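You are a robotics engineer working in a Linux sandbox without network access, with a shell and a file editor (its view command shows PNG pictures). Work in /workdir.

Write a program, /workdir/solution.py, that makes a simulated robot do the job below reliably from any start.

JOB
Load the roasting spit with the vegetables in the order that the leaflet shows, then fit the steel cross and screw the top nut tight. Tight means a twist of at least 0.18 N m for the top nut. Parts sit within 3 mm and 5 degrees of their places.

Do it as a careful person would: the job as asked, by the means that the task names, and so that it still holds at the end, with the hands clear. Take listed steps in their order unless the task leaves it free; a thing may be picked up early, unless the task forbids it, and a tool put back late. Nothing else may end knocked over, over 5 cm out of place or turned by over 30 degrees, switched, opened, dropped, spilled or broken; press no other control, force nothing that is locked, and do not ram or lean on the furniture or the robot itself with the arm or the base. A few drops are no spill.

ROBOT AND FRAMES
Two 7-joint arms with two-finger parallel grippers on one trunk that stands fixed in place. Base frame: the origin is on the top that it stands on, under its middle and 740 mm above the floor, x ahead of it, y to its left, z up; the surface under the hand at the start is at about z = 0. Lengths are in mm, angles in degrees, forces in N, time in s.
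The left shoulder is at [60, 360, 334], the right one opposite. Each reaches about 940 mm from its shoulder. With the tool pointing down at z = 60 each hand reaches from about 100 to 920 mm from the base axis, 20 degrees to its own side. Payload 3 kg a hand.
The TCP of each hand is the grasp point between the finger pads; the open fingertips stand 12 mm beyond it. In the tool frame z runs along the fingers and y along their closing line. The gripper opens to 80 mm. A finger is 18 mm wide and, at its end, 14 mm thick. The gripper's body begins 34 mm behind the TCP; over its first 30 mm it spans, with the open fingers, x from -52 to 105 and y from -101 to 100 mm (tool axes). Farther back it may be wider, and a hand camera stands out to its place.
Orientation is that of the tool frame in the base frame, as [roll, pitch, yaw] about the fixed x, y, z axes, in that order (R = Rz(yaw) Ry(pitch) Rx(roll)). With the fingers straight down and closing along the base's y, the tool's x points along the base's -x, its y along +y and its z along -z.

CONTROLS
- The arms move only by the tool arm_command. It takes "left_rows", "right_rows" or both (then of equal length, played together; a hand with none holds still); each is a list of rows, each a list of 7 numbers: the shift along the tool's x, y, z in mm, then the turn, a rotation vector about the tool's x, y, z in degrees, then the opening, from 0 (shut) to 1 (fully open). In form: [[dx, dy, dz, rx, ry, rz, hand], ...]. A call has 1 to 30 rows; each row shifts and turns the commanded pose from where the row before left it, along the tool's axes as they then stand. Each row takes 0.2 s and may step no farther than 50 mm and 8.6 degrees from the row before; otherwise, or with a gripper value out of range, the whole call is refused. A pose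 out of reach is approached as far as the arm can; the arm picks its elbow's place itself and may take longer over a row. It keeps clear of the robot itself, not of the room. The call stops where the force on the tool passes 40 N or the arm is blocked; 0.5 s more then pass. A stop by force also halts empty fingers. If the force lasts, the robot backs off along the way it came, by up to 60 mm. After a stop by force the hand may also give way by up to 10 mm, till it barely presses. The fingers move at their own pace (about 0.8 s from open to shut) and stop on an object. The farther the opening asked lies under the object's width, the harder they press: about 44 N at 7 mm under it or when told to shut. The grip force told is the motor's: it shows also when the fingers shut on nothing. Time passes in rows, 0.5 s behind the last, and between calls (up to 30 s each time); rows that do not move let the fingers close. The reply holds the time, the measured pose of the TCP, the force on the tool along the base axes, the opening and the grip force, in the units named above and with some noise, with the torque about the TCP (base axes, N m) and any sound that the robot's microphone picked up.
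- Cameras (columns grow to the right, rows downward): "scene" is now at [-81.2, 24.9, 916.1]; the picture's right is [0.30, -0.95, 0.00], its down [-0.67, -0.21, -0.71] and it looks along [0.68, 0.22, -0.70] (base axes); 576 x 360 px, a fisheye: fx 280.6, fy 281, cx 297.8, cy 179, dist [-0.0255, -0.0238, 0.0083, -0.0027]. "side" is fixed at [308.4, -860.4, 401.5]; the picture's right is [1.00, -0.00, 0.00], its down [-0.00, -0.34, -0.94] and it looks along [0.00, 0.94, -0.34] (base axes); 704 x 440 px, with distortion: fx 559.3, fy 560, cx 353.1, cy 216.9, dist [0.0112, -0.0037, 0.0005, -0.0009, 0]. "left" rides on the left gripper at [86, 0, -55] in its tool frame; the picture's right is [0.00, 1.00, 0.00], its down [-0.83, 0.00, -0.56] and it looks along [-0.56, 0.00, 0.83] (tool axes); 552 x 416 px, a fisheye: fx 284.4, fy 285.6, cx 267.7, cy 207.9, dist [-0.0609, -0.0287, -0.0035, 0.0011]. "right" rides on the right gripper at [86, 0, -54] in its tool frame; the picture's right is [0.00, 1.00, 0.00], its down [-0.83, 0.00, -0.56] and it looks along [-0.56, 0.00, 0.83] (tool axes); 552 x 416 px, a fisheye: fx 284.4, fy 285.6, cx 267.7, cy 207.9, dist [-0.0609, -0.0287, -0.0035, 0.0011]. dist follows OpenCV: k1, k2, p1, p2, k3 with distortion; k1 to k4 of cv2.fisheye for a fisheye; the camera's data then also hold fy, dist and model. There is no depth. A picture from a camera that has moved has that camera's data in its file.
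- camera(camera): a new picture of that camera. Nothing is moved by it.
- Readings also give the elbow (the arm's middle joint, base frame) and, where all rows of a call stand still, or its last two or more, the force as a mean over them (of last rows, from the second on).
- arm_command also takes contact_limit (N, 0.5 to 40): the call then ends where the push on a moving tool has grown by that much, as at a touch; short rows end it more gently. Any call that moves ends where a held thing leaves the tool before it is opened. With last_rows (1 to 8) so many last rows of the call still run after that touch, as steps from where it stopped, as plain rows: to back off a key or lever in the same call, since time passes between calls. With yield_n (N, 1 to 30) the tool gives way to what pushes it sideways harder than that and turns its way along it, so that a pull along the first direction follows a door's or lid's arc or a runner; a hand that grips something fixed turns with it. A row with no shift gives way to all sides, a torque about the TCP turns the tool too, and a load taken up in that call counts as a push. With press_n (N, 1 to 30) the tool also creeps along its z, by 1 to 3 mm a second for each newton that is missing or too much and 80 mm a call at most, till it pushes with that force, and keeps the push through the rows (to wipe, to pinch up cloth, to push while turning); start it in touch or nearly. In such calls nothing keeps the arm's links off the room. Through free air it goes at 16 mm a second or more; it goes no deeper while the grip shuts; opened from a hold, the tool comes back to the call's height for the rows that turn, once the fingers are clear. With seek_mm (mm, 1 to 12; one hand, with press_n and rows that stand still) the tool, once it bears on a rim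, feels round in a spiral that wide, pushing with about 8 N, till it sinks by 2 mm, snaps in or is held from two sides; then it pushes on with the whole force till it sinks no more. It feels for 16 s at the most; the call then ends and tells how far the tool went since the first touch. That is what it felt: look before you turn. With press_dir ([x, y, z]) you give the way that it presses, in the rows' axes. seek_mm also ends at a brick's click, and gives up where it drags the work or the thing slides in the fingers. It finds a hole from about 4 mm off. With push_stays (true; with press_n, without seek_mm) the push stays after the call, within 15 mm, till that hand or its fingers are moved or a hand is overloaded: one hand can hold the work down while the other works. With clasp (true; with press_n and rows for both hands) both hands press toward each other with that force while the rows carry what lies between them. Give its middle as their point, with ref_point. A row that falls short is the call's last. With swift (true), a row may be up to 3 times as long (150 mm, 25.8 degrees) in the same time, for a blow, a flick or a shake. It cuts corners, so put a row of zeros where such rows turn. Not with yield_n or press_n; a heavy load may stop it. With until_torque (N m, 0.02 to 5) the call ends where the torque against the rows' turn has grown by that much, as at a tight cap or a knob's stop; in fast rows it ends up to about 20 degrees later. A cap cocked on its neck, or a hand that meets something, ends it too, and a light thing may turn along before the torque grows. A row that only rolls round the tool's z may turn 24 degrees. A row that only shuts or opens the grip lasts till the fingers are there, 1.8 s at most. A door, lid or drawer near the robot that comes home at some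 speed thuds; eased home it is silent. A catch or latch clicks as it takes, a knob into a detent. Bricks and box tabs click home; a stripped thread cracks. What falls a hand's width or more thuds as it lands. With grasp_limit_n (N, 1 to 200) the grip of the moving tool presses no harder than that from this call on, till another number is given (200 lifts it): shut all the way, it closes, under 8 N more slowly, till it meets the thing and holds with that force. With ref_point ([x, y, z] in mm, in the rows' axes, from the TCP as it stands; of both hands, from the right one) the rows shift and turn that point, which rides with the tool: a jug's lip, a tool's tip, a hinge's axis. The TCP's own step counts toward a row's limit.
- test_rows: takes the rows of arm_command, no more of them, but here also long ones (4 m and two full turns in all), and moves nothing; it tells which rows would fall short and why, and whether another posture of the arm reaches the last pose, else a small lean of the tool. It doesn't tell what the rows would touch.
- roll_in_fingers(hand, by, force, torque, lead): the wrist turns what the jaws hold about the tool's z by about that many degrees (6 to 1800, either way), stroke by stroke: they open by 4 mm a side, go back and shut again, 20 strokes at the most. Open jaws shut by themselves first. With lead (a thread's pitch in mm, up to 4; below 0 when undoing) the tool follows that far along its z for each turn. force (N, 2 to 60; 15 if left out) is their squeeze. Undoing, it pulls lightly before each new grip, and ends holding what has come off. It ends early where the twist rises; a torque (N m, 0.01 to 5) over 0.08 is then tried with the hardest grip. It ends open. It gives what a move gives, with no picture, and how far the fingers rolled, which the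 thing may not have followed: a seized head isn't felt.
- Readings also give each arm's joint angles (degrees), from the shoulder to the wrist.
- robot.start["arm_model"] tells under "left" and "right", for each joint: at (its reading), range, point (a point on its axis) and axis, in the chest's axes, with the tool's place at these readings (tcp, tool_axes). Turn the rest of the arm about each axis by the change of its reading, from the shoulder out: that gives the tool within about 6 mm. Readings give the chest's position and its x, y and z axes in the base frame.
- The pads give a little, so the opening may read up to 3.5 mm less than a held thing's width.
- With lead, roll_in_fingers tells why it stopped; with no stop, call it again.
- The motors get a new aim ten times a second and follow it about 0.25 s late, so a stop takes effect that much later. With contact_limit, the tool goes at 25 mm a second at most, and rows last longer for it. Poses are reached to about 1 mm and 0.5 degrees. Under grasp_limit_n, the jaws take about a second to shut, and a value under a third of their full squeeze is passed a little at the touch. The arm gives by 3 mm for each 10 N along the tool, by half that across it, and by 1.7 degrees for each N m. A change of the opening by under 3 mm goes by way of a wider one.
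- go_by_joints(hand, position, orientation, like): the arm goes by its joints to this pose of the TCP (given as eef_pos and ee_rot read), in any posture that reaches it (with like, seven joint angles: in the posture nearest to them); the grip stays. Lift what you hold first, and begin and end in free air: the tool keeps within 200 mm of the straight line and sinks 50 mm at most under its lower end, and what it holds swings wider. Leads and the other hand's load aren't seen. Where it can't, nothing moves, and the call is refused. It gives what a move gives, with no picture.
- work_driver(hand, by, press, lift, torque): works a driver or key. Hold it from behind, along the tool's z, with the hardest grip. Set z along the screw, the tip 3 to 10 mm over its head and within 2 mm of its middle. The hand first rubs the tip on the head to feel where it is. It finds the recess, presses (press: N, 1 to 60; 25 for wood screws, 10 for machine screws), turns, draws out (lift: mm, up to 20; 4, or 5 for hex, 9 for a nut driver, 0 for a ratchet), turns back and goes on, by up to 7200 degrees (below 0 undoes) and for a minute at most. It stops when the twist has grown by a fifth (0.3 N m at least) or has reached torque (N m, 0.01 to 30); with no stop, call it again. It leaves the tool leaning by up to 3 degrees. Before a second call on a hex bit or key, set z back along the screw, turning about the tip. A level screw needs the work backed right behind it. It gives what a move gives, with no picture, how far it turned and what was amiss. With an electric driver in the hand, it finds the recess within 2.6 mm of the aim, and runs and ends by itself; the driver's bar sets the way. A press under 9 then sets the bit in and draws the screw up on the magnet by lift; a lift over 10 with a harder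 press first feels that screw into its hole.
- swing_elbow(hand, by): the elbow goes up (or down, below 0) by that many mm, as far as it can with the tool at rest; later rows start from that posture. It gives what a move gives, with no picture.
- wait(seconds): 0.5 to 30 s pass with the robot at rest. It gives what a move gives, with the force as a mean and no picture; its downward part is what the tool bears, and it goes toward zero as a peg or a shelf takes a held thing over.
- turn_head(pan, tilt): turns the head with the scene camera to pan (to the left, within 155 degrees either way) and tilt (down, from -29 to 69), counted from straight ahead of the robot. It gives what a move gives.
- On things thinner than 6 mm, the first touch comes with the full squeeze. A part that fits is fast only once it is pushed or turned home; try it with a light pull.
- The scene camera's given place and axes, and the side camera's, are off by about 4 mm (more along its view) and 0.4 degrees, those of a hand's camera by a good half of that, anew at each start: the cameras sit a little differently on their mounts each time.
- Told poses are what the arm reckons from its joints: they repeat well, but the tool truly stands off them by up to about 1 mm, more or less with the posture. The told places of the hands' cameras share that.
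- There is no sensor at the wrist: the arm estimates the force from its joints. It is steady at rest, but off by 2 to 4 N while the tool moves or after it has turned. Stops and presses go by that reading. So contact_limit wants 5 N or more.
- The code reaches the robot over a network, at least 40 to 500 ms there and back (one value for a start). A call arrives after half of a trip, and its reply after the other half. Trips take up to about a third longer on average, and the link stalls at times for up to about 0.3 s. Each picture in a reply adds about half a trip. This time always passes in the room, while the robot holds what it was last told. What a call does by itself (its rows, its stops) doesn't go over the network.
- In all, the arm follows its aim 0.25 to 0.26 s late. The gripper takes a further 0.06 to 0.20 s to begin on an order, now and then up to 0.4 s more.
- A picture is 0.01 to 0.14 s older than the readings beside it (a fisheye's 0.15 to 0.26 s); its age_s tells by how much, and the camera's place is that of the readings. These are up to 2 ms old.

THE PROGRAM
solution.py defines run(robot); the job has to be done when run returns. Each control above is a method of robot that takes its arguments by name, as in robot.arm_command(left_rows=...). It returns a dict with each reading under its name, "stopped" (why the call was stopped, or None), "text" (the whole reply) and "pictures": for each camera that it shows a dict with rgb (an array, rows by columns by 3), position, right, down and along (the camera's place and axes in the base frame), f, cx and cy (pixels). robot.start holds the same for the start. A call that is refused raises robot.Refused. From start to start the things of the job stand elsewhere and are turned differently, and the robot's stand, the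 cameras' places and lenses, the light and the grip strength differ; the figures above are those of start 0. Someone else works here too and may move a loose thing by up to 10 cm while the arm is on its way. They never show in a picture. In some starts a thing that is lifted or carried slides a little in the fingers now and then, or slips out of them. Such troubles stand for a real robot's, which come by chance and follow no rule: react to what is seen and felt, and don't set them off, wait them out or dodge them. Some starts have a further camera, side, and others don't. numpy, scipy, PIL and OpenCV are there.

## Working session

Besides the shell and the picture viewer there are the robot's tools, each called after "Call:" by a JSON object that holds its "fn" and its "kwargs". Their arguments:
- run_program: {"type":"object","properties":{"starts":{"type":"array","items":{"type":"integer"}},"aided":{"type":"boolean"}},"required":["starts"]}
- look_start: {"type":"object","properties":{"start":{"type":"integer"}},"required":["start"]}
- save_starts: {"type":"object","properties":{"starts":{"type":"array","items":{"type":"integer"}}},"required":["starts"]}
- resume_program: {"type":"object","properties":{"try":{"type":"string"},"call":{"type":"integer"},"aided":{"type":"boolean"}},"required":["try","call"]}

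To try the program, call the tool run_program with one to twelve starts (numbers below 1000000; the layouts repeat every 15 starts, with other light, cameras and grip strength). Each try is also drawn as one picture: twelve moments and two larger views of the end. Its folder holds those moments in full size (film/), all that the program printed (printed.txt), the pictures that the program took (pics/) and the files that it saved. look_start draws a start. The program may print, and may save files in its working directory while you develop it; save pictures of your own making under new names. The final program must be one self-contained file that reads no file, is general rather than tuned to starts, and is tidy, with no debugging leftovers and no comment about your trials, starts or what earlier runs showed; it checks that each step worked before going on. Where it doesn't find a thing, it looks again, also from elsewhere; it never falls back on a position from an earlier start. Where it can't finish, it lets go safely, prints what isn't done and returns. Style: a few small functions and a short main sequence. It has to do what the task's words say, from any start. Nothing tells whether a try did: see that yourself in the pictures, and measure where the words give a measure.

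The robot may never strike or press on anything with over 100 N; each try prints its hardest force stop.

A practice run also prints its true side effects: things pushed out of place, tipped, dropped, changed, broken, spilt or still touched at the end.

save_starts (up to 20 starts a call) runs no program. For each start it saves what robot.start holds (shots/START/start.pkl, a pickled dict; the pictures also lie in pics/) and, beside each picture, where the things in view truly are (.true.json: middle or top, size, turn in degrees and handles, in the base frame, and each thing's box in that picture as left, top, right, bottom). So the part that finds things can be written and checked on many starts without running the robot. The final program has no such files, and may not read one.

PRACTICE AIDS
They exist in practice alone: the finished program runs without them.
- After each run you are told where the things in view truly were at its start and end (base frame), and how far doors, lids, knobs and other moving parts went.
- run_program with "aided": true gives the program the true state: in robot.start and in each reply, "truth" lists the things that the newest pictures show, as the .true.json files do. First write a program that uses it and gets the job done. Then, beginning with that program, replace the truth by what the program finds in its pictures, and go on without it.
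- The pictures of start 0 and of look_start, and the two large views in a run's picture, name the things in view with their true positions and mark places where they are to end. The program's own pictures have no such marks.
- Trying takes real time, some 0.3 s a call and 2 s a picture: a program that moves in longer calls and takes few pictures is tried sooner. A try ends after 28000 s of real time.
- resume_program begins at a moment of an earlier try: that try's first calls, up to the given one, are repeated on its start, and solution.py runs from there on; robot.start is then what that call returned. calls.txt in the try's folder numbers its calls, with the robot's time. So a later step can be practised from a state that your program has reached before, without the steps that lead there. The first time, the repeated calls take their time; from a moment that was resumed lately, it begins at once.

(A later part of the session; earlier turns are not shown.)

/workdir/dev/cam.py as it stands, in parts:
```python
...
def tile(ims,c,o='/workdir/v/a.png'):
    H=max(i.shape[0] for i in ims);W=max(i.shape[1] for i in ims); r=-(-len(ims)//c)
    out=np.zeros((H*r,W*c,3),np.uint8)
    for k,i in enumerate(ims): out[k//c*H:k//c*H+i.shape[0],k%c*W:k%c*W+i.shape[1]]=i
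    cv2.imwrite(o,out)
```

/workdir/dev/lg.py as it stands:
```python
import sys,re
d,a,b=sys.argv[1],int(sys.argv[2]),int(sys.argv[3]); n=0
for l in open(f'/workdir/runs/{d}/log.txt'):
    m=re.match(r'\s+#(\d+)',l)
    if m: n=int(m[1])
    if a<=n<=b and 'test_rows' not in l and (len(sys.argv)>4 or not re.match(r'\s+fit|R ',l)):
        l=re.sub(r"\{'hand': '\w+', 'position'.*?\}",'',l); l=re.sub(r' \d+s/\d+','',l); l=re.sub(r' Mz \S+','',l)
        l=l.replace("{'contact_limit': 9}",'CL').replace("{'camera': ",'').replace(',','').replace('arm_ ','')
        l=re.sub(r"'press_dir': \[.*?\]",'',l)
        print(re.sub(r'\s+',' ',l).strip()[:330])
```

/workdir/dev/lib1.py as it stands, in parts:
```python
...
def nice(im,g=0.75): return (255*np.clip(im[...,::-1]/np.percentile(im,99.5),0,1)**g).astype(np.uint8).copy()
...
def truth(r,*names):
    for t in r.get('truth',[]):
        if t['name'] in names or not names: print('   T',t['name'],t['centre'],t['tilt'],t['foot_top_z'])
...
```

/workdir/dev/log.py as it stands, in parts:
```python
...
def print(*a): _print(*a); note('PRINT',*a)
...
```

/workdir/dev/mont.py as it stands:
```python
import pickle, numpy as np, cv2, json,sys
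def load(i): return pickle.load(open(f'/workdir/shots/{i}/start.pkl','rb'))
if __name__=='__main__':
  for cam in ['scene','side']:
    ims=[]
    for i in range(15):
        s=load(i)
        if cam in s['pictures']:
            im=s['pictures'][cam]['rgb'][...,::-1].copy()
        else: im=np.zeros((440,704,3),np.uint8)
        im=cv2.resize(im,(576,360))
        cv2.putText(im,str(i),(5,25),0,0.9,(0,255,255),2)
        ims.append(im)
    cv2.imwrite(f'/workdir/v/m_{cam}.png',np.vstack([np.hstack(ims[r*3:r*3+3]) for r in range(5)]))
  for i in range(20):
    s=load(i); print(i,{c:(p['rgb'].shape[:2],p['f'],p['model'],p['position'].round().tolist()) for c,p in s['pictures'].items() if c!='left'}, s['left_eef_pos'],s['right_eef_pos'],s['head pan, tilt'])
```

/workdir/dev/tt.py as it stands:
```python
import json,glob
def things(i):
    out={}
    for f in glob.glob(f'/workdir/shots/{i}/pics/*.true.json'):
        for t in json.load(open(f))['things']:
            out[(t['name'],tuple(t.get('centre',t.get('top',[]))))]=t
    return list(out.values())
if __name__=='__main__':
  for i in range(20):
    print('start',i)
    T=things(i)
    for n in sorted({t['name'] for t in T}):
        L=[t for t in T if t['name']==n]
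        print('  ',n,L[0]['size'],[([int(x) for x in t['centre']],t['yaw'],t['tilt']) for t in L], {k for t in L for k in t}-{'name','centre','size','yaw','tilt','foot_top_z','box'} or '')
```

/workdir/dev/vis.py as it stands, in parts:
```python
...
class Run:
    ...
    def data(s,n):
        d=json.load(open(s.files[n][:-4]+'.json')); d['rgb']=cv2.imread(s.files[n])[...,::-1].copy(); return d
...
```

View /workdir/v/a.png

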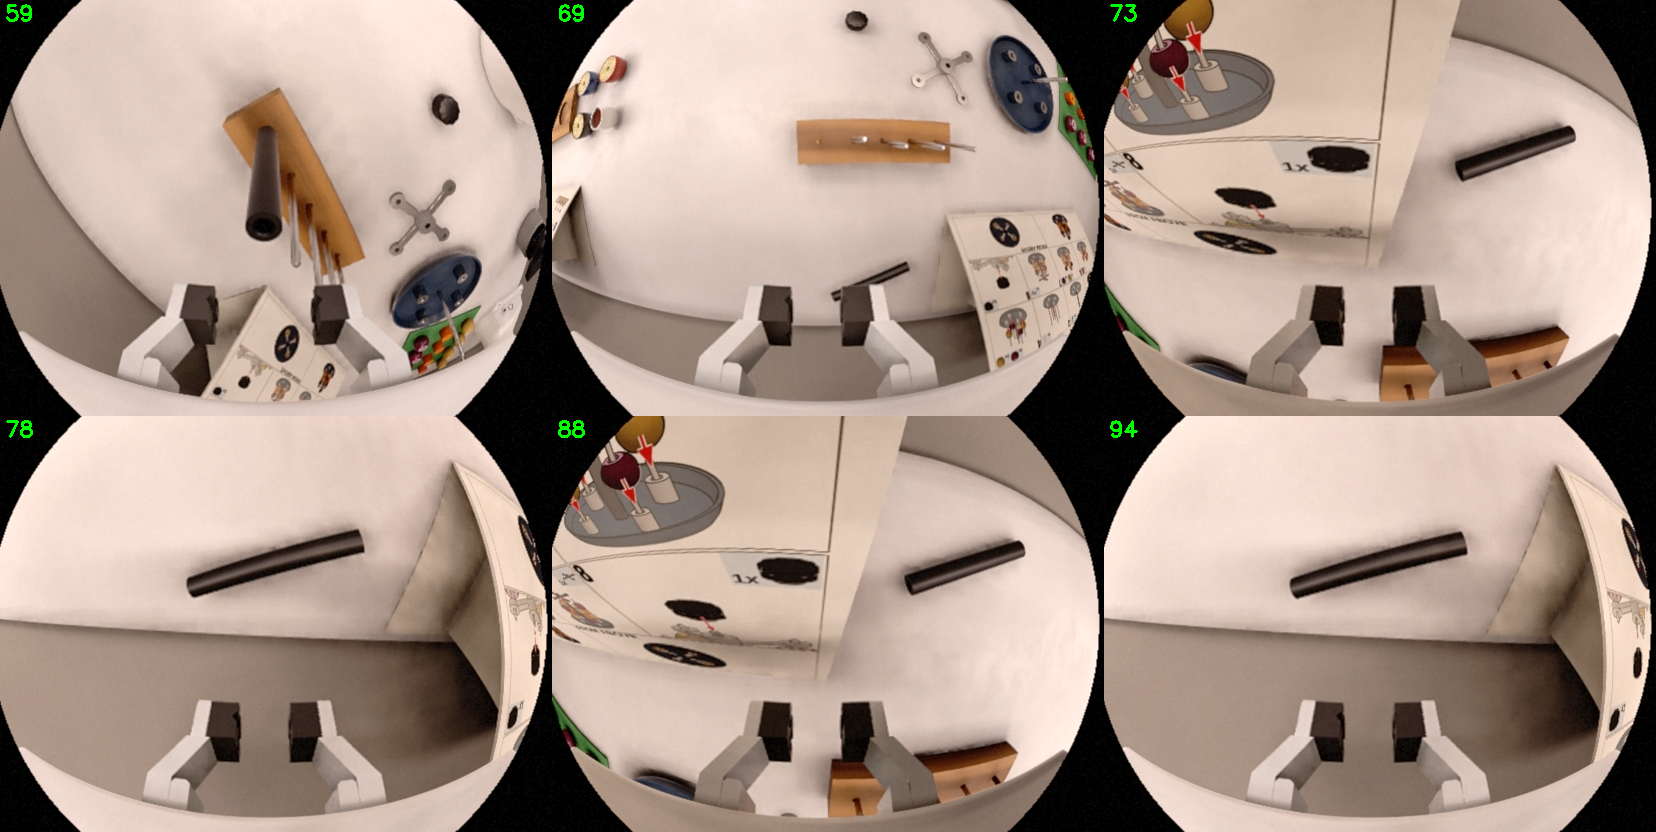

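```bash
cd /workdir; python dev/sm.py 014_start17 014_start16 | cut -c1-330; for s in 17 16; do grep -n 'PICK\|INSERT' -A1 runs/014_start$s/log.txt | grep '#' | tail -6 | cut -c1-30; done
```

```text
== 014_start17
 PAN(341.6 -23.9 2.2 q0.84) PAN(341.3 -23.7 1.8 q0.83)
sleeve r (405,-348) y50 t-1 >y77 t-0 pan(-0.2 -0.2 q0.89) seat(-0.7 0.1 q0.55)
skewer r (436,-187) y50 t1 >y62 t0 pan(-0.4 0.2 q0.87) seat(1.6 -1.0 q0.65)
skewer r (429,-228) y65 t1 >y122 t-0 pan(-0.3 -0.4 q0.82) seat(1.8 0.1 q0.54)
skewer r (422,-266) y65 t2 >y77 t-0 pan(-0.2 -0.7 q0.88) seat(1.6 -0.9 q0.62)
skewer r (413,-304) y-40 t-4 >y122 t0 pan(0.3 -0.5 q0.81) touch@171.5 touch@171.2 SEEK touch@170.7 SEEK touch@169.3 SEEK !!skewer: it does not go home >y-28 t0 pan(0.4 0.1 q0.80) touch@168.2 touch@168.2 SEEK touch@166.3 SEEK seat(0.4 -2.0 q0.11) seat(-0.4 0.6 q0.10) seat(0.9 -0.7 q0.07)
skewer r (473,-122) y18 t-10 touch@19.6 touch@19.6 !!skewer: something is in the way of the fingers
skewer r (477,-136) y3 t-28 touch@15.2 SET DOWN [ 596.3 -275.7   15.7   STOP#266 !!skewer: the right arm stopped short SET DOWN [ 596.3 -275.7   15.7   STOP#268 !!skewer: the right arm stopped short SET DOWN [ 596.3 -275.7   15.7   STOP#270 !!skewer: the right arm stopped short SET DOWN [ 596.3 -275.7   15.7   STOP#272 !!skewer:
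== 014_start16
 PAN(270.8 -25.1 -9.4 q0.84) PAN(270.7 -25.3 -9.4 q0.83)
sleeve r (390,-399) y54 t-1 >y81 t0 pan(0.3 -0.4 q0.88) seat(-0.4 1.2 q0.58)
skewer r (412,-237) y54 t1 >y66 t0 pan(-0.3 0.3 q0.83) seat(-0.3 -0.6 q0.61)
skewer r (408,-278) y69 t1 >y111 t-0 pan(0.1 -0.1 q0.82) seat(-0.6 2.0 q0.65)
skewer r (399,-315) y69 t1 >y66 t-0 pan(-0.3 -0.1 q0.85) seat(0.8 2.1 q0.56)
skewer r (395,-355) y-36 t-2 >y111 t0 pan(-0.2 -0.2 q0.81) touch@172.5 touch@172.4 SEEK seat(-1.6 -0.7 q0.29) seat(0.3 1.9 q0.14) seat(-1.5 -0.5 q0.30) !!Stopped: no skewer is within reach. Not fitted: skewer, onion, potato, onion, potato, carrot, carrot, carrot, carrot, potato, onion, potato, onion, cross, nut
236-   #142 207s/357 arm_ r  [
251-   #154 test_rows right ev
271-   #166 242s/418 arm_ r  [
287-   #179 308s/572 arm_ r  [
354-   #225 414s/797 arm_ r  [
396-   #255 484s/907 arm_ r  [
172-   #106 test_rows right ev
194-   #120 179s/310 arm_ r  [
210-   #133 test_rows right ev
235-   #147 214s/372 arm_ r  [
252-   #161 test_rows right ev
272-   #174 251s/437 arm_ r  [
```

```bash
cd /workdir; python dev/lg.py 014_start17 154 200 all | cut -c1-230; echo; python dev/lg.py 014_start16 160 185 all | cut -c1-230; cd dev; cat > pics2.py <<'E'
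from vis import *
ims=[]
for a in sys.argv[1:]:
    if '_' in a: r=Run(a); continue
    n=min(k for k in r.ns if k>=int(a)); im=cv2.resize(nice(r.data(n)['rgb']),(552,416)); cv2.putText(im,str(n),(5,20),0,.7,(0,255,0),2); ims.append(im)
tile(ims,min(3,len(ims)))
E
python pics2.py 014_start17 155 160 166 014_start16 162 167 174
```

```text
#155 r [476.2 -254.7 224.9] [179.9 -3.6 120.2] F [-2.3 3.6 -3.8] w 23.3 0.0 q [6 -10 8 148 7 44 68]
#156 camera 'right'}
fit skewer 1 [ 411.4 -311. 80.9 80. -2.7 1.7] 0.77 True
fit skewer 1 [ 413.8 -298. 80.9 80. -2.5 1.4] 0.49 True
fit skewer 1 [ 431.4 -184.1 81. 80. -0.9 -0.1] 0.32 True
fit skewer 1 [ 406.4 -346.4 80.9 80. -0.5 1.9] 0.46 True
#157 r [416.0 -306.0 224.4] [-177.0 -0.2 140.1] F [-1.7 4.2 -1.6] w 23.3 0.0 q [5 -22 4 159 0 46 49]
#158 r [415.7 -305.7 201.1] [-176.9 -0.2 140.0] F [-0.8 3.5 -2.4] w 23.3 0.0 q [5 -19 5 160 0 41 50]
#159 camera 'right'}
fit skewer 2 [ 415.5 -305.6 80.9 80. -0.6 -1.5] 0.65 True
pinpoint [ 415.5 -305.6 80.9 80. -0.6 -1.5] False
#160 r [413.4 -303.5 180.4] [-180.0 1.7 140.0] F [-0.1 2.8 -2.4] w 23.3 0.0 q [5 -17 5 164 0 32 50]
#161 r CL [414.4 -305.1 140.9] [-180.0 1.7 140.0] F [-0.8 -0.6 0.2] w 23.3 0.0 q [4 -9 5 164 -1 24 50]
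#162 r [414.3 -304.6 140.9] [-180.0 1.7 140.0] F [-2.5 0.9 0.8] w 5.2 39.2 q [4 -10 5 164 -1 24 50]
load [ -0.2 0. -60. 0. -0.1 0. ]
#163 r [417.4 -306.6 140.5] [179.9 -0.1 139.9] F [-2.1 0.7 2.3] w 5.2 39.0 q [5 -9 4 163 2 25 47]
#164 r [417.8 -306.9 329.7] [179.9 -0.1 140.0] F [-2.8 0.2 -0.5] w 5.2 38.6 q [7 -33 2 151 1 62 48]
INSERT skewer right [383.5 -63.2 147.5 121.8 0.1 0. ] [ -0.2 0. -60. 0. -0.1 0. ]
#166 r [383.4 -63.2 329.6] [-179.9 0.3 -58.4] F [0.9 -1.1 1.1] w 5.2 39.4 q [46 -19 -4 139 -1 60 -78]
#167 r [383.6 -63.6 196.3] [-180.0 -0.1 -57.9] F [0.7 -2.9 1.2] w 5.2 39.4 q [46 -6 -3 148 -1 38 -79]
#168 camera 'right'}
pan check [ 0.3 -0.5 0. 0. 0. 0. ] 0.8067456856649832
#169 r CL [383.4 -63.5 171.5] [-180.0 -0.1 -57.9] F [-0.9 1.5 2.4] w 5.2 38.7 q [46 -2 -3 149 0 34 -79] stopped in row 9 (right hand): the force on the tool changed by as much as was asked; the commanded pose now lies on the row's
#170 r CL [383.7 -63.2 171.2] [179.9 -0.2 -57.9] F [0.5 -0.8 1.8] w 5.2 39.2 q [46 -2 -3 149 0 34 -79] stopped in row 3 (right hand): the force on the tool changed by as much as was asked; the commanded pose now lies on the row's 
#171 r {'press_n': 8 'seek_mm': 4} [383.2 -64.1 170.1] [-179.9 0.1 -59.3] F [-0.6 0.5 5.2] w 5.2 39.3 q [44 -2 -2 149 0 33 -78] the right tool went since the first touch: [0.0 -1.0 -0.9]
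#172 r CL [382.6 -65.1 170.7] [-179.7 0.1 -58.2] F [1.8 0.2 0.8] w 5.2 38.9 q [44 -2 -2 149 0 33 -79] stopped in row 2 (right hand): the force on the tool changed by as much as was asked; the commanded pose now lies on the row's l
#173 r {'press_n': 8 'seek_mm': 4} [382.5 -63.9 169.3] [-179.8 0.0 -57.5] F [3.5 -0.9 6.2] w 5.2 38.9 q [44 -2 -1 149 0 33 -80] the right tool went since the first touch: [-0.8 0.7 -1.0]
#174 r CL [382.4 -63.9 169.3] [-179.8 0.1 -57.8] F [-1.9 0.4 3.0] w 5.2 39.6 q [44 -2 -1 149 0 33 -80] stopped in row 2 (right hand): the force on the tool changed by as much as was asked; the commanded pose now lies on the row's 
#175 r {'press_n': 8 'seek_mm': 4} [381.3 -63.2 168.2] [-179.8 -0.2 -57.8] F [-0.9 1.3 9.3] w 5.2 39.2 q [43 -2 0 149 0 33 -79] the right tool went since the first touch: [-0.8 0.5 -1.1]
PRINT skewer: it does not go home
#176 r [380.8 -63.4 325.4] [179.9 -0.1 -57.7] F [-0.1 1.8 -1.3] w 5.2 38.3 q [42 -18 1 140 0 59 -80]
#177 r [380.7 -63.4 330.5] [179.9 -0.1 -57.7] F [-0.5 1.3 -0.7] w 5.2 38.8 q [42 -19 1 139 0 60 -80]
INSERT skewer right [383.7 -63.5 147.5 -28.2 0.1 0. ] [ -0.2 0. -60. 0. -0.1 0. ]
#179 r [382.7 -63.1 329.7] [179.9 0.0 152.0] F [-2.2 4.1 -1.3] w 5.2 38.7 q [20 -20 21 139 8 60 64]
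#180 go_b r [382.8 -63.1 329.3] [179.9 0.1 152.0] F [-1.3 2.6 -1.2] w 5.2 39.0 q [38 -19 4 139 2 60 69]
#181 r [383.1 -63.1 196.4] [179.9 0.1 152.0] F [-3.8 4.1 -0.6] w 5.2 38.8 q [37 -6 6 148 1 38 70]
#182 camera 'right'}
pan check [0.4 0.1 0. 0. 0. 0. ] 0.7973676782179273
#183 r CL [383.2 -62.9 168.2] [-180.0 0.1 152.0] F [-1.5 -2.0 0.4] w 5.2 38.8 q [36 -2 6 149 0 33 70] stopped in row 10 (right hand): the force on the tool changed by as much as was asked; the commanded pose now lies on the row's 
#184 r CL [383.3 -63.1 168.2] [179.9 0.1 152.0] F [2.6 2.5 3.3] w 5.2 39.2 q [36 -2 6 149 0 33 70] stopped in row 3 (right hand): the force on the tool changed by as much as was asked; the commanded pose now lies on the row's line
#185 r {'press_n': 8 'seek_mm': 6} [382.2 -68.6 167.1] [179.2 0.5 151.9] F [4.1 0.4 8.9] w 5.2 38.8 q [35 -2 7 150 0 31 70] the right tool went since the first touch: [-1.4 -5.6 -1.2]
#186 r CL [381.3 -69.1 166.3] [179.5 -0.2 152.0] F [0.0 1.3 -2.7] w 5.2 38.7 q [35 -2 7 150 1 32 69] stopped in row 3 (right hand): the force on the tool changed by as much as was asked; the commanded pose now lies on the row's li
#187 r {'press_n': 8 'seek_mm': 6} [377.2 -64.7 139.0] [-179.4 -0.3 153.9] F [-2.4 -1.1 6.8] w 5.2 38.8 q [35 2 8 150 0 29 69] the right tool went since the first touch: [-3.4 4.7 -2.7]
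#188 r CL [377.2 -64.5 139.0] [179.9 -0.2 152.2] F [-0.2 -3.1 8.8] w 5.2 39.1 q [35 2 8 150 0 28 71]
#189 r [377.5 -64.7 139.0] [179.9 -0.2 152.1] F [1.0 -0.7 -0.3] w 23.3 0.1 q [35 2 8 150 0 28 71]
#190 r [375.6 -64.7 196.4] [179.6 0.2 151.6] F [1.6 -1.9 0.2] w 23.3 0.0 q [35 -7 8 150 2 37 70]
#191 r [375.5 -65.3 224.3] [179.6 0.2 151.6] F [-0.5 0.8 -0.7] w 23.3 0.1 q [35 -11 8 148 2 42 70]
#193 r [363.6 -53.4 224.4] [179.6 0.2 151.6] F [2.0 0.0 1.1] w 23.3 0.1 q [36 -11 10 148 2 42 72]
#194 camera 'right'}
seated skewer [ 0.4 -2. 0. -0. 0. 0. ] 0.10761361164217029 True
#196 r [366.5 -77.7 224.5] [179.7 0.2 -138.1] F [1.5 -1.2 1.0] w 23.3 0.2 q [42 -13 1 151 1 42 0]
#197 camera 'right'}
seated skewer [-0.4 0.6 0. 0. 0. 0. ] 0.09903859514978294 True
#199 r [364.0 -52.9 224.5] [179.7 0.4 151.6] F [0.7 -1.5 -0.1] w 23.3 0.0 q [34 -11 12 148 3 42 72]
#200 camera 'right'}
seated skewer [ 0.9 -0.7 0. -0. 0. 0. ] 0.07300034765735881 True

PICK skewer right [ 392.8 -353.1 81. 83.6 1.4 2.1] [ 394.9 -354.8 140.9 -36.3 -2.5 0.1] [ 0. 0. -60. 0. 0. 0.]
#162 r [352.8 -155.3 224.9] [179.7 -1.2 -175.4] F [-0.9 -1.0 -1.0] w 23.2 0.0 q [27 -24 8 160 6 44 26]
#163 r [453.2 -299.1 225.3] [-180.0 -2.4 123.7] F [-1.1 0.2 -2.3] w 23.2 0.1 q [5 -16 3 153 4 44 61]
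#164 camera 'right'}
fit skewer 1 [ 395.2 -359.2 80.9 83.6 -2.5 1.2] 0.66 True
fit skewer 1 [ 397. -325.6 80.9 83.6 6. 1.8] 0.3 True
fit skewer 1 [ 392. -399.1 80.9 83.6 -2. 3.1] 0.43 True
#165 r [398.4 -354.2 225.0] [-177.3 0.3 143.8] F [0.4 -0.1 -1.1] w 23.2 0.0 q [5 -27 -4 163 -6 46 42]
#166 r [398.4 -354.3 200.7] [-177.3 0.3 143.7] F [-1.9 -1.1 -2.5] w 23.2 0.1 q [5 -24 -4 164 -6 41 42]
#167 camera 'right'}
fit skewer 2 [ 398.1 -357.1 80.9 83.6 -0.8 -1.5] 0.64 True
pinpoint [ 398.1 -357.1 80.9 83.6 -0.8 -1.5] False
#168 r [395.3 -355.5 181.4] [180.0 1.8 143.6] F [-0.9 0.3 -0.4] w 23.2 0.1 q [5 -22 -5 168 -5 33 41]
#169 r CL [396.5 -356.2 141.6] [180.0 1.8 143.6] F [0.1 -0.4 -0.1] w 23.2 0.1 q [5 -13 -5 168 -5 24 41]
#170 r [396.5 -356.1 141.6] [179.9 1.8 143.6] F [0.3 -0.2 -0.1] w 5.2 39.5 q [5 -13 -5 168 -5 23 41]
load [ 0. 0. -60.7 0. -0.1 0. ]
#171 r [399.5 -358.2 141.7] [179.7 -0.1 143.6] F [-0.7 0.8 -0.2] w 5.2 39.3 q [6 -12 -6 167 -3 25 38]
#172 r [400.1 -358.8 330.5] [-179.9 -0.1 143.7] F [0.8 0.7 -1.8] w 5.2 38.9 q [4 -38 -4 154 -3 64 39]
INSERT skewer right [304.5 -72.5 148.2 110.6 0.1 0. ] [ 0. 0. -60.7 0. -0.1 0. ]
#174 r [384.9 -209.3 331.1] [179.7 0.2 -143.2] F [1.6 0.9 -1.3] w 5.2 38.9 q [30 -34 -5 152 -3 62 -10]
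#175 r [304.4 -72.2 330.5] [179.9 -0.1 -69.3] F [-0.4 -2.3 1.1] w 5.2 39.1 q [55 -30 -5 149 -3 62 -59]
#176 r [304.4 -72.9 197.2] [179.9 -0.1 -69.3] F [0.6 -1.0 1.8] w 5.2 38.4 q [55 -16 -5 159 -2 37 -59]
#177 camera 'right'}
pan check [-0.2 -0.2 0. 0. 0. 0. ] 0.8102005217281489
#178 r CL [304.9 -71.7 172.5] [179.9 0.0 -69.3] F [0.8 1.7 -1.3] w 5.2 39.3 q [55 -12 -5 160 -2 32 -60] stopped in row 9 (right hand): the force on the tool changed by as much as was asked; the commanded pose now lies on the row's
#179 r CL [304.6 -71.8 172.4] [179.9 -0.1 -69.3] F [0.5 0.4 1.4] w 5.2 39.5 q [54 -12 -5 160 -2 32 -60] stopped in row 3 (right hand): the force on the tool changed by as much as was asked; the commanded pose now lies on the row's
#180 r {'press_n': 8 'seek_mm': 4} [309.6 -70.2 146.3] [179.9 -0.7 -69.5] F [0.2 -0.5 1.2] w 5.2 38.8 q [54 -6 -5 159 -2 28 -59] the right tool went since the first touch: [5.0 1.5 -26.0] stopped in row 2 (right hand): it sank and
#181 r CL [309.8 -70.6 146.5] [-179.9 -0.1 -69.5] F [0.2 -1.2 1.2] w 5.2 39.7 q [54 -7 -5 160 -2 27 -60]
#182 r [309.7 -70.6 146.4] [-179.9 -0.1 -69.5] F [-0.3 0.0 0.5] w 23.2 0.1 q [54 -7 -5 160 -2 27 -60]
#183 r [309.5 -70.6 206.3] [-179.9 -0.1 -69.5] F [-1.4 0.0 -1.1] w 23.2 0.0 q [53 -17 -4 158 -2 39 -60]
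#184 r [309.6 -70.6 225.4] [-179.9 -0.1 -69.5] F [-1.3 0.5 -1.5] w 23.2 0.0 q [53 -19 -4 157 -2 42 -60]
```

View /workdir/v/a.png

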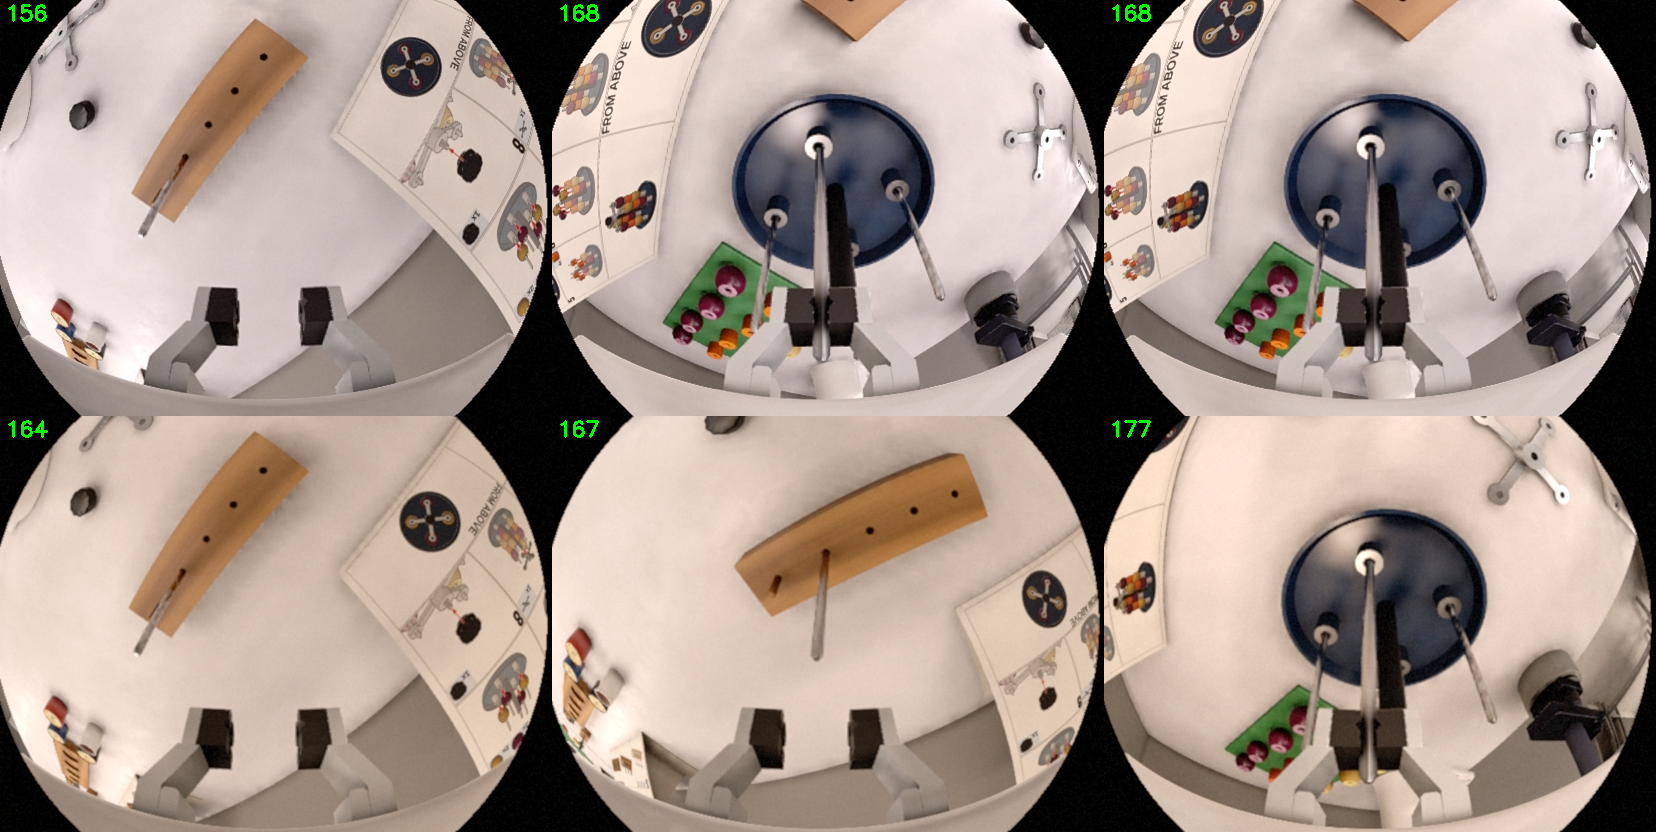

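```bash
cd /workdir/dev; python - <<'E'
from vis import *
for d,ns in (('014_start17',(156,159,168,182)),('014_start16',(164,167,177))):
    r=Run(d)
    for n in ns: print(d,n,r.looks[n]['hand'][:4],[(t['centre'],t['yaw'],t.get('tilt')) for t in r.truth[n] if 'skewer' in t['name']][-1])
print(r.truth[n][2])
E
cd ..; python dev/sm.py 014_start13 014_start23 014_start24 | cut -c1-420 | grep '!!\|==\|SET\|SLID\|SEEK'
```

```text
014_start17 156 [ 476.2 -254.7  224.9  -59.8] ([413.0, -303.0, 81.0], -100.0, 2)
014_start17 159 [ 415.7 -305.7  201.1  -40. ] ([413.0, -303.0, 81.0], -100.0, 2)
014_start17 168 [383.6 -63.6 196.3 122.1] ([386.0, -67.0, 137.0], 63.0, 4)
014_start17 182 [383.1 -63.1 196.4 -28. ] ([380.0, -61.0, 140.0], -84.0, 4)
014_start16 164 [ 453.2 -299.1  225.3  -56.3] ([395.0, -354.0, 81.0], -96.0, 2)
014_start16 167 [ 398.4 -354.3  200.7  -36.3] ([395.0, -354.0, 81.0], -96.0, 2)
014_start16 177 [304.4 -72.9 197.2 110.7] ([306.0, -77.0, 137.0], 51.0, 4)
{'name': 'skewer', 'centre': [318.0, 8.0, 87.0], 'size': [6.0, 6.0, 150.0], 'yaw': -84.0, 'tilt': 1, 'foot_top_z': [12.0, 162.0]}
== 014_start13
onion l (388,222) y30 t0 STOP#245 !!onion: it slipped out of the fingers
carrot l (335,387) y15 t-12 >y-44 t-12 held(2 -4 0 q0.56 SLID) >y-44 t-12 held(0 -1 1 q0.59) pan(0.6 -0.6 q0.72) seat(-1.5 -0.0 q0.69)
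potato r (257,321) y120 t0 >y46 t0 !!potato: it slipped out of the fingers
onion l (376,226) y-57 t-48 SET DOWN [376.8  79.2  24.3 -82.
onion r (377,76) y198 t4 !!onion: things are not where they were seen before
cross l (212,-208) y-24 t0 >y1 t-0 held(7 11 -25 q0.20) pan(0.1 0.0 q0.44) touch@171.8 touch@171.7 SEEK touch@171.7 SEEK touch@171.4 SEEK !!cross: it does not go home >y-89 t-0 held(-4 -2 8 q0.23) pan(-0.2 -0.0 q0.43) touch@171.1 touch@171.1 SEEK touch@171.2 SEEK touch@171.3 SEEK !!cross: it does not go home >y91 t-0 held(1 -4 -5 q0.16) pan(0.3 -0.3 q0.47) touch@171.2 touch@171.4 SEEK touch@171.3 SEEK touch@171.3 SEE
nut l (320,-338) y-15 t0 >y-44 t-0 held(0 0 2 q0.56) pan(-0.5 -0.0 q0.32) STOP#776 seat(-0.4 0.5 q0.46) !!Done: the spit is loaded and its nut is tight. STOP#792
== 014_start23
skewer r (409,-10) y74 t1 STOP#89 !!skewer: it slipped out of the fingers
potato l (173,704) y135 t0 SET DOWN [361.8 156.5  23.8 -29. touch@24.7
carrot l (257,628) y75 t0 SET DOWN [362.  155.7  19.  104. touch@20.0
carrot l (252,554) y90 t-32 >y-98 t-32 STOP#441 !!carrot: it slipped out of the fingers
onion l (325,549) y59 t0 SET DOWN [361.8 156.4  21.5 119. touch@22.9
onion r (361,157) y119 t-0 STOP#566 !!onion: it slipped out of the fingers
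onion l (334,473) y45 t-12 SET DOWN [419.2 269.9  22.1  44. touch@33.7 touch@33.6 !!onion: something is in the way where it was to be set down SET DOWN [419.2 267.1  22.1 -45. touch@33.6 touch@33.7 !!onion: something is in the way where it was to be set down SET DOWN [419.2 269.9  22.1  44. touch@33.3 touch@33.3 !!onion: something is in the way where it was to be set down SET DOWN [419.2 267.1  22.1 -45. touch@33.5 t
== 014_start24
potato l (182,589) y210 t20 !!potato: things are not where they were seen before
potato l (184,588) y210 t20 !!potato: things are not where they were seen before
nut l (173,-145) y-60 t0 SET DOWN [352.9  64.9  12.6 104. touch@21.9 touch@21.9 !!nut: something is in the way where it was to be set down SET DOWN [352.9  64.9  12.6 104. touch@22.0 touch@22.0 !!nut: something is in the way where it was to be set down SET DOWN [352.9  64.9  12.6 104. touch@21.8 touch@21.8 !!nut: something is in the way where it was to be set down SET DOWN [352.9  64.9  12.6 104. touch@21.6 touch@21.
```

```bash
cd /workdir; grep -n 'PICK cross' -A12 runs/014_start13/log.txt | grep camera | cut -c1-40;  n=$(grep 'PICK cross' -A1 runs/014_start13/log.txt | grep -o '#[0-9]*' | head -1 | tr -d '#'); python dev/lg.py 014_start13 $((n-1)) $((n+26)) all | cut -c1-200; cd dev; python - $n <<'E'
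from vis import *
r=Run('014_start13'); ns=[k for k in r.ns if k>=int(sys.argv[1])][:9]; ims=[]
for n in ns: im=nice(r.data(n)['rgb']); cv2.putText(im,str(n),(5,20),0,.7,(0,255,0),2); ims.append(im)
tile(ims,3)
E
```

```text
936-   #606 camera {'camera': 'left'}
942-   #609 camera {'camera': 'left'}
1098-   #730 camera {'camera': 'right'}
1103-   #733 camera {'camera': 'right'}
PICK cross left [ 211.9 -208.4 9.5 -24.1 0.5 -0.8] [ 211.9 -208.2 19. -24.1 0.5 -0.8] [ 0. 0. -9.5 0. 0. 0. ]
#605 l [250.0 -134.8 224.9] [180.0 0.4 135.7] F [0.4 1.3 0.1] w 45.5 0.1 q [59 5 10 130 -1 45 26]
#606 camera 'left'}
fit cross 1 [ 211.2 -208.4 9.5 -24.7 -0.1 -0.1] 0.82 True
fit cross 1 [ 286.1 -244.4 9.5 -25.2 4.7 -1.4] 0.3 True
fit cross 1 [ 176.9 -283.1 9.5 -25. -0.4 -0.7] 0.32 True
#607 l [211.0 -208.9 225.1] [179.8 -0.1 155.4] F [1.5 2.2 0.4] w 45.5 0.1 q [70 14 5 117 -2 50 52]
#608 l [211.2 -208.7 79.2] [-179.9 -0.1 155.4] F [1.1 1.0 1.3] w 45.5 0.1 q [70 30 5 119 -4 32 53]
#609 camera 'left'}
fit cross 2 [ 211.5 -208.1 10.1 -24.6 -0.2 0.1] 0.75 True
pinpoint [ 211.5 -208.1 10.1 -24.6 -0.2 0.1] False
#610 l [211.5 -208.5 59.7] [179.9 -0.2 155.3] F [-0.2 -0.1 -0.1] w 45.5 0.1 q [70 32 5 118 -5 30 54]
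#611 l CL [211.4 -207.8 20.2] [179.9 -0.2 155.4] F [-0.5 0.5 1.1] w 45.5 0.0 q [71 37 4 116 -6 26 54]
#612 l [211.5 -207.8 20.2] [180.0 -0.2 155.3] F [0.6 0.5 1.2] w 27.8 27.1 q [70 37 4 116 -5 26 54]
load [ 0.1 0. -10.1 0.1 0. -0. ]
#613 l [211.6 -208.1 225.2] [179.9 -0.2 155.4] F [1.3 2.4 -2.2] w 27.8 26.6 q [68 14 8 117 -2 49 52]
INSERT cross left [264.2 -7.5 167.1 0.8 -0. 0. ] [ 0.1 0. -10.1 0.1 0. -0. ]
#615 l [264.2 -7.2 224.8] [180.0 -0.2 -179.1] F [-0.1 1.3 -1.5] w 27.5 26.4 q [62 -12 -2 150 0 42 62]
#616 l [264.4 -7.4 218.7] [180.0 -0.2 -179.2] F [-0.7 0.7 -1.0] w 27.5 26.4 q [62 -12 -2 150 0 41 62]
#617 camera 'left'}
held cross [ 0.1 0. -10.1 0.1 0. -0. ] [ 7. 0. 11. 0. -25. 0.] 0.19843121920558354 False
pan check [0.1 0. 0. 0. 0. 0. ] 0.44410367031622705
#618 l CL [264.4 -7.7 171.8] [180.0 -0.2 -179.2] F [0.3 0.3 -2.9] w 27.5 26.3 q [62 -5 -1 152 0 33 62] stopped in row 14 (left hand): the force on the tool changed by as much as was asked; the command
#619 l CL [264.4 -7.8 171.7] [180.0 -0.2 -179.2] F [-0.2 -0.4 -1.7] w 27.5 26.0 q [62 -5 -1 152 0 33 62] stopped in row 3 (left hand): the force on the tool changed by as much as was asked; the comman
#620 l {'press_n': 8 'seek_mm': 4} [264.1 -6.9 171.8] [-179.6 0.2 -179.1] F [1.8 -1.7 -1.9] w 27.5 26.4 q [61 -5 0 153 0 32 62] the left tool went since the first touch: [-0.7 1.1 0.1] stopped in row 
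#621 l CL [264.1 -7.2 171.7] [180.0 0.1 -179.2] F [-0.8 0.5 0.4] w 27.5 25.9 q [61 -5 0 152 0 33 62] stopped in row 3 (left hand): the force on the tool changed by as much as was asked; the commanded 
#622 l {'press_n': 8 'seek_mm': 4} [264.5 -6.5 172.1] [-179.2 0.6 -179.6] F [1.1 -1.7 -0.4] w 27.5 26.4 q [61 -6 0 153 0 32 62] the left tool went since the first touch: [0.2 1.1 0.4] stopped in row 2
#623 l CL [264.8 -6.7 171.4] [-179.6 0.2 -179.2] F [0.3 -1.3 -2.9] w 27.5 26.6 q [61 -5 0 152 0 32 62] stopped in row 3 (left hand): the force on the tool changed by as much as was asked; the commande
#624 l {'press_n': 8 'seek_mm': 4} [263.9 -7.2 171.7] [-179.6 0.4 -179.5] F [0.8 -0.6 -3.5] w 27.5 27.1 q [60 -5 1 153 0 32 62] the left tool went since the first touch: [-1.2 -0.3 0.1] stopped in row
PRINT cross: it does not go home
#625 l [263.5 -7.0 224.8] [-179.6 0.4 -179.5] F [-0.6 -1.6 -4.1] w 27.5 26.5 q [60 -13 1 151 0 42 62]
INSERT cross left [264.3 -7.4 167.1 -89.2 -0. 0. ] [ 0.1 0. -10.1 0.1 0. -0. ]
#627 l [263.7 -7.2 224.8] [180.0 0.2 91.0] F [-0.1 1.3 -3.3] w 27.5 26.2 q [68 -13 -7 150 -2 42 -26]
#628 l [264.0 -7.1 218.6] [180.0 0.2 90.6] F [1.9 -0.5 -2.5] w 27.5 26.4 q [68 -12 -7 151 -2 41 -27]
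#629 camera 'left'}
held cross [ 0.1 0. -10.1 0.1 0. -0. ] [-4. 0. -2. 0. 8. 0.] 0.22647544675464504 False
pan check [-0.2 -0. 0. 0. 0. 0. ] 0.42552624651704907
#630 l CL [264.2 -7.2 171.1] [180.0 0.1 90.6] F [-1.8 0.7 -2.3] w 27.5 26.3 q [68 -5 -7 152 -1 33 -28] stopped in row 14 (left hand): the force on the tool changed by as much as was asked; the command
```

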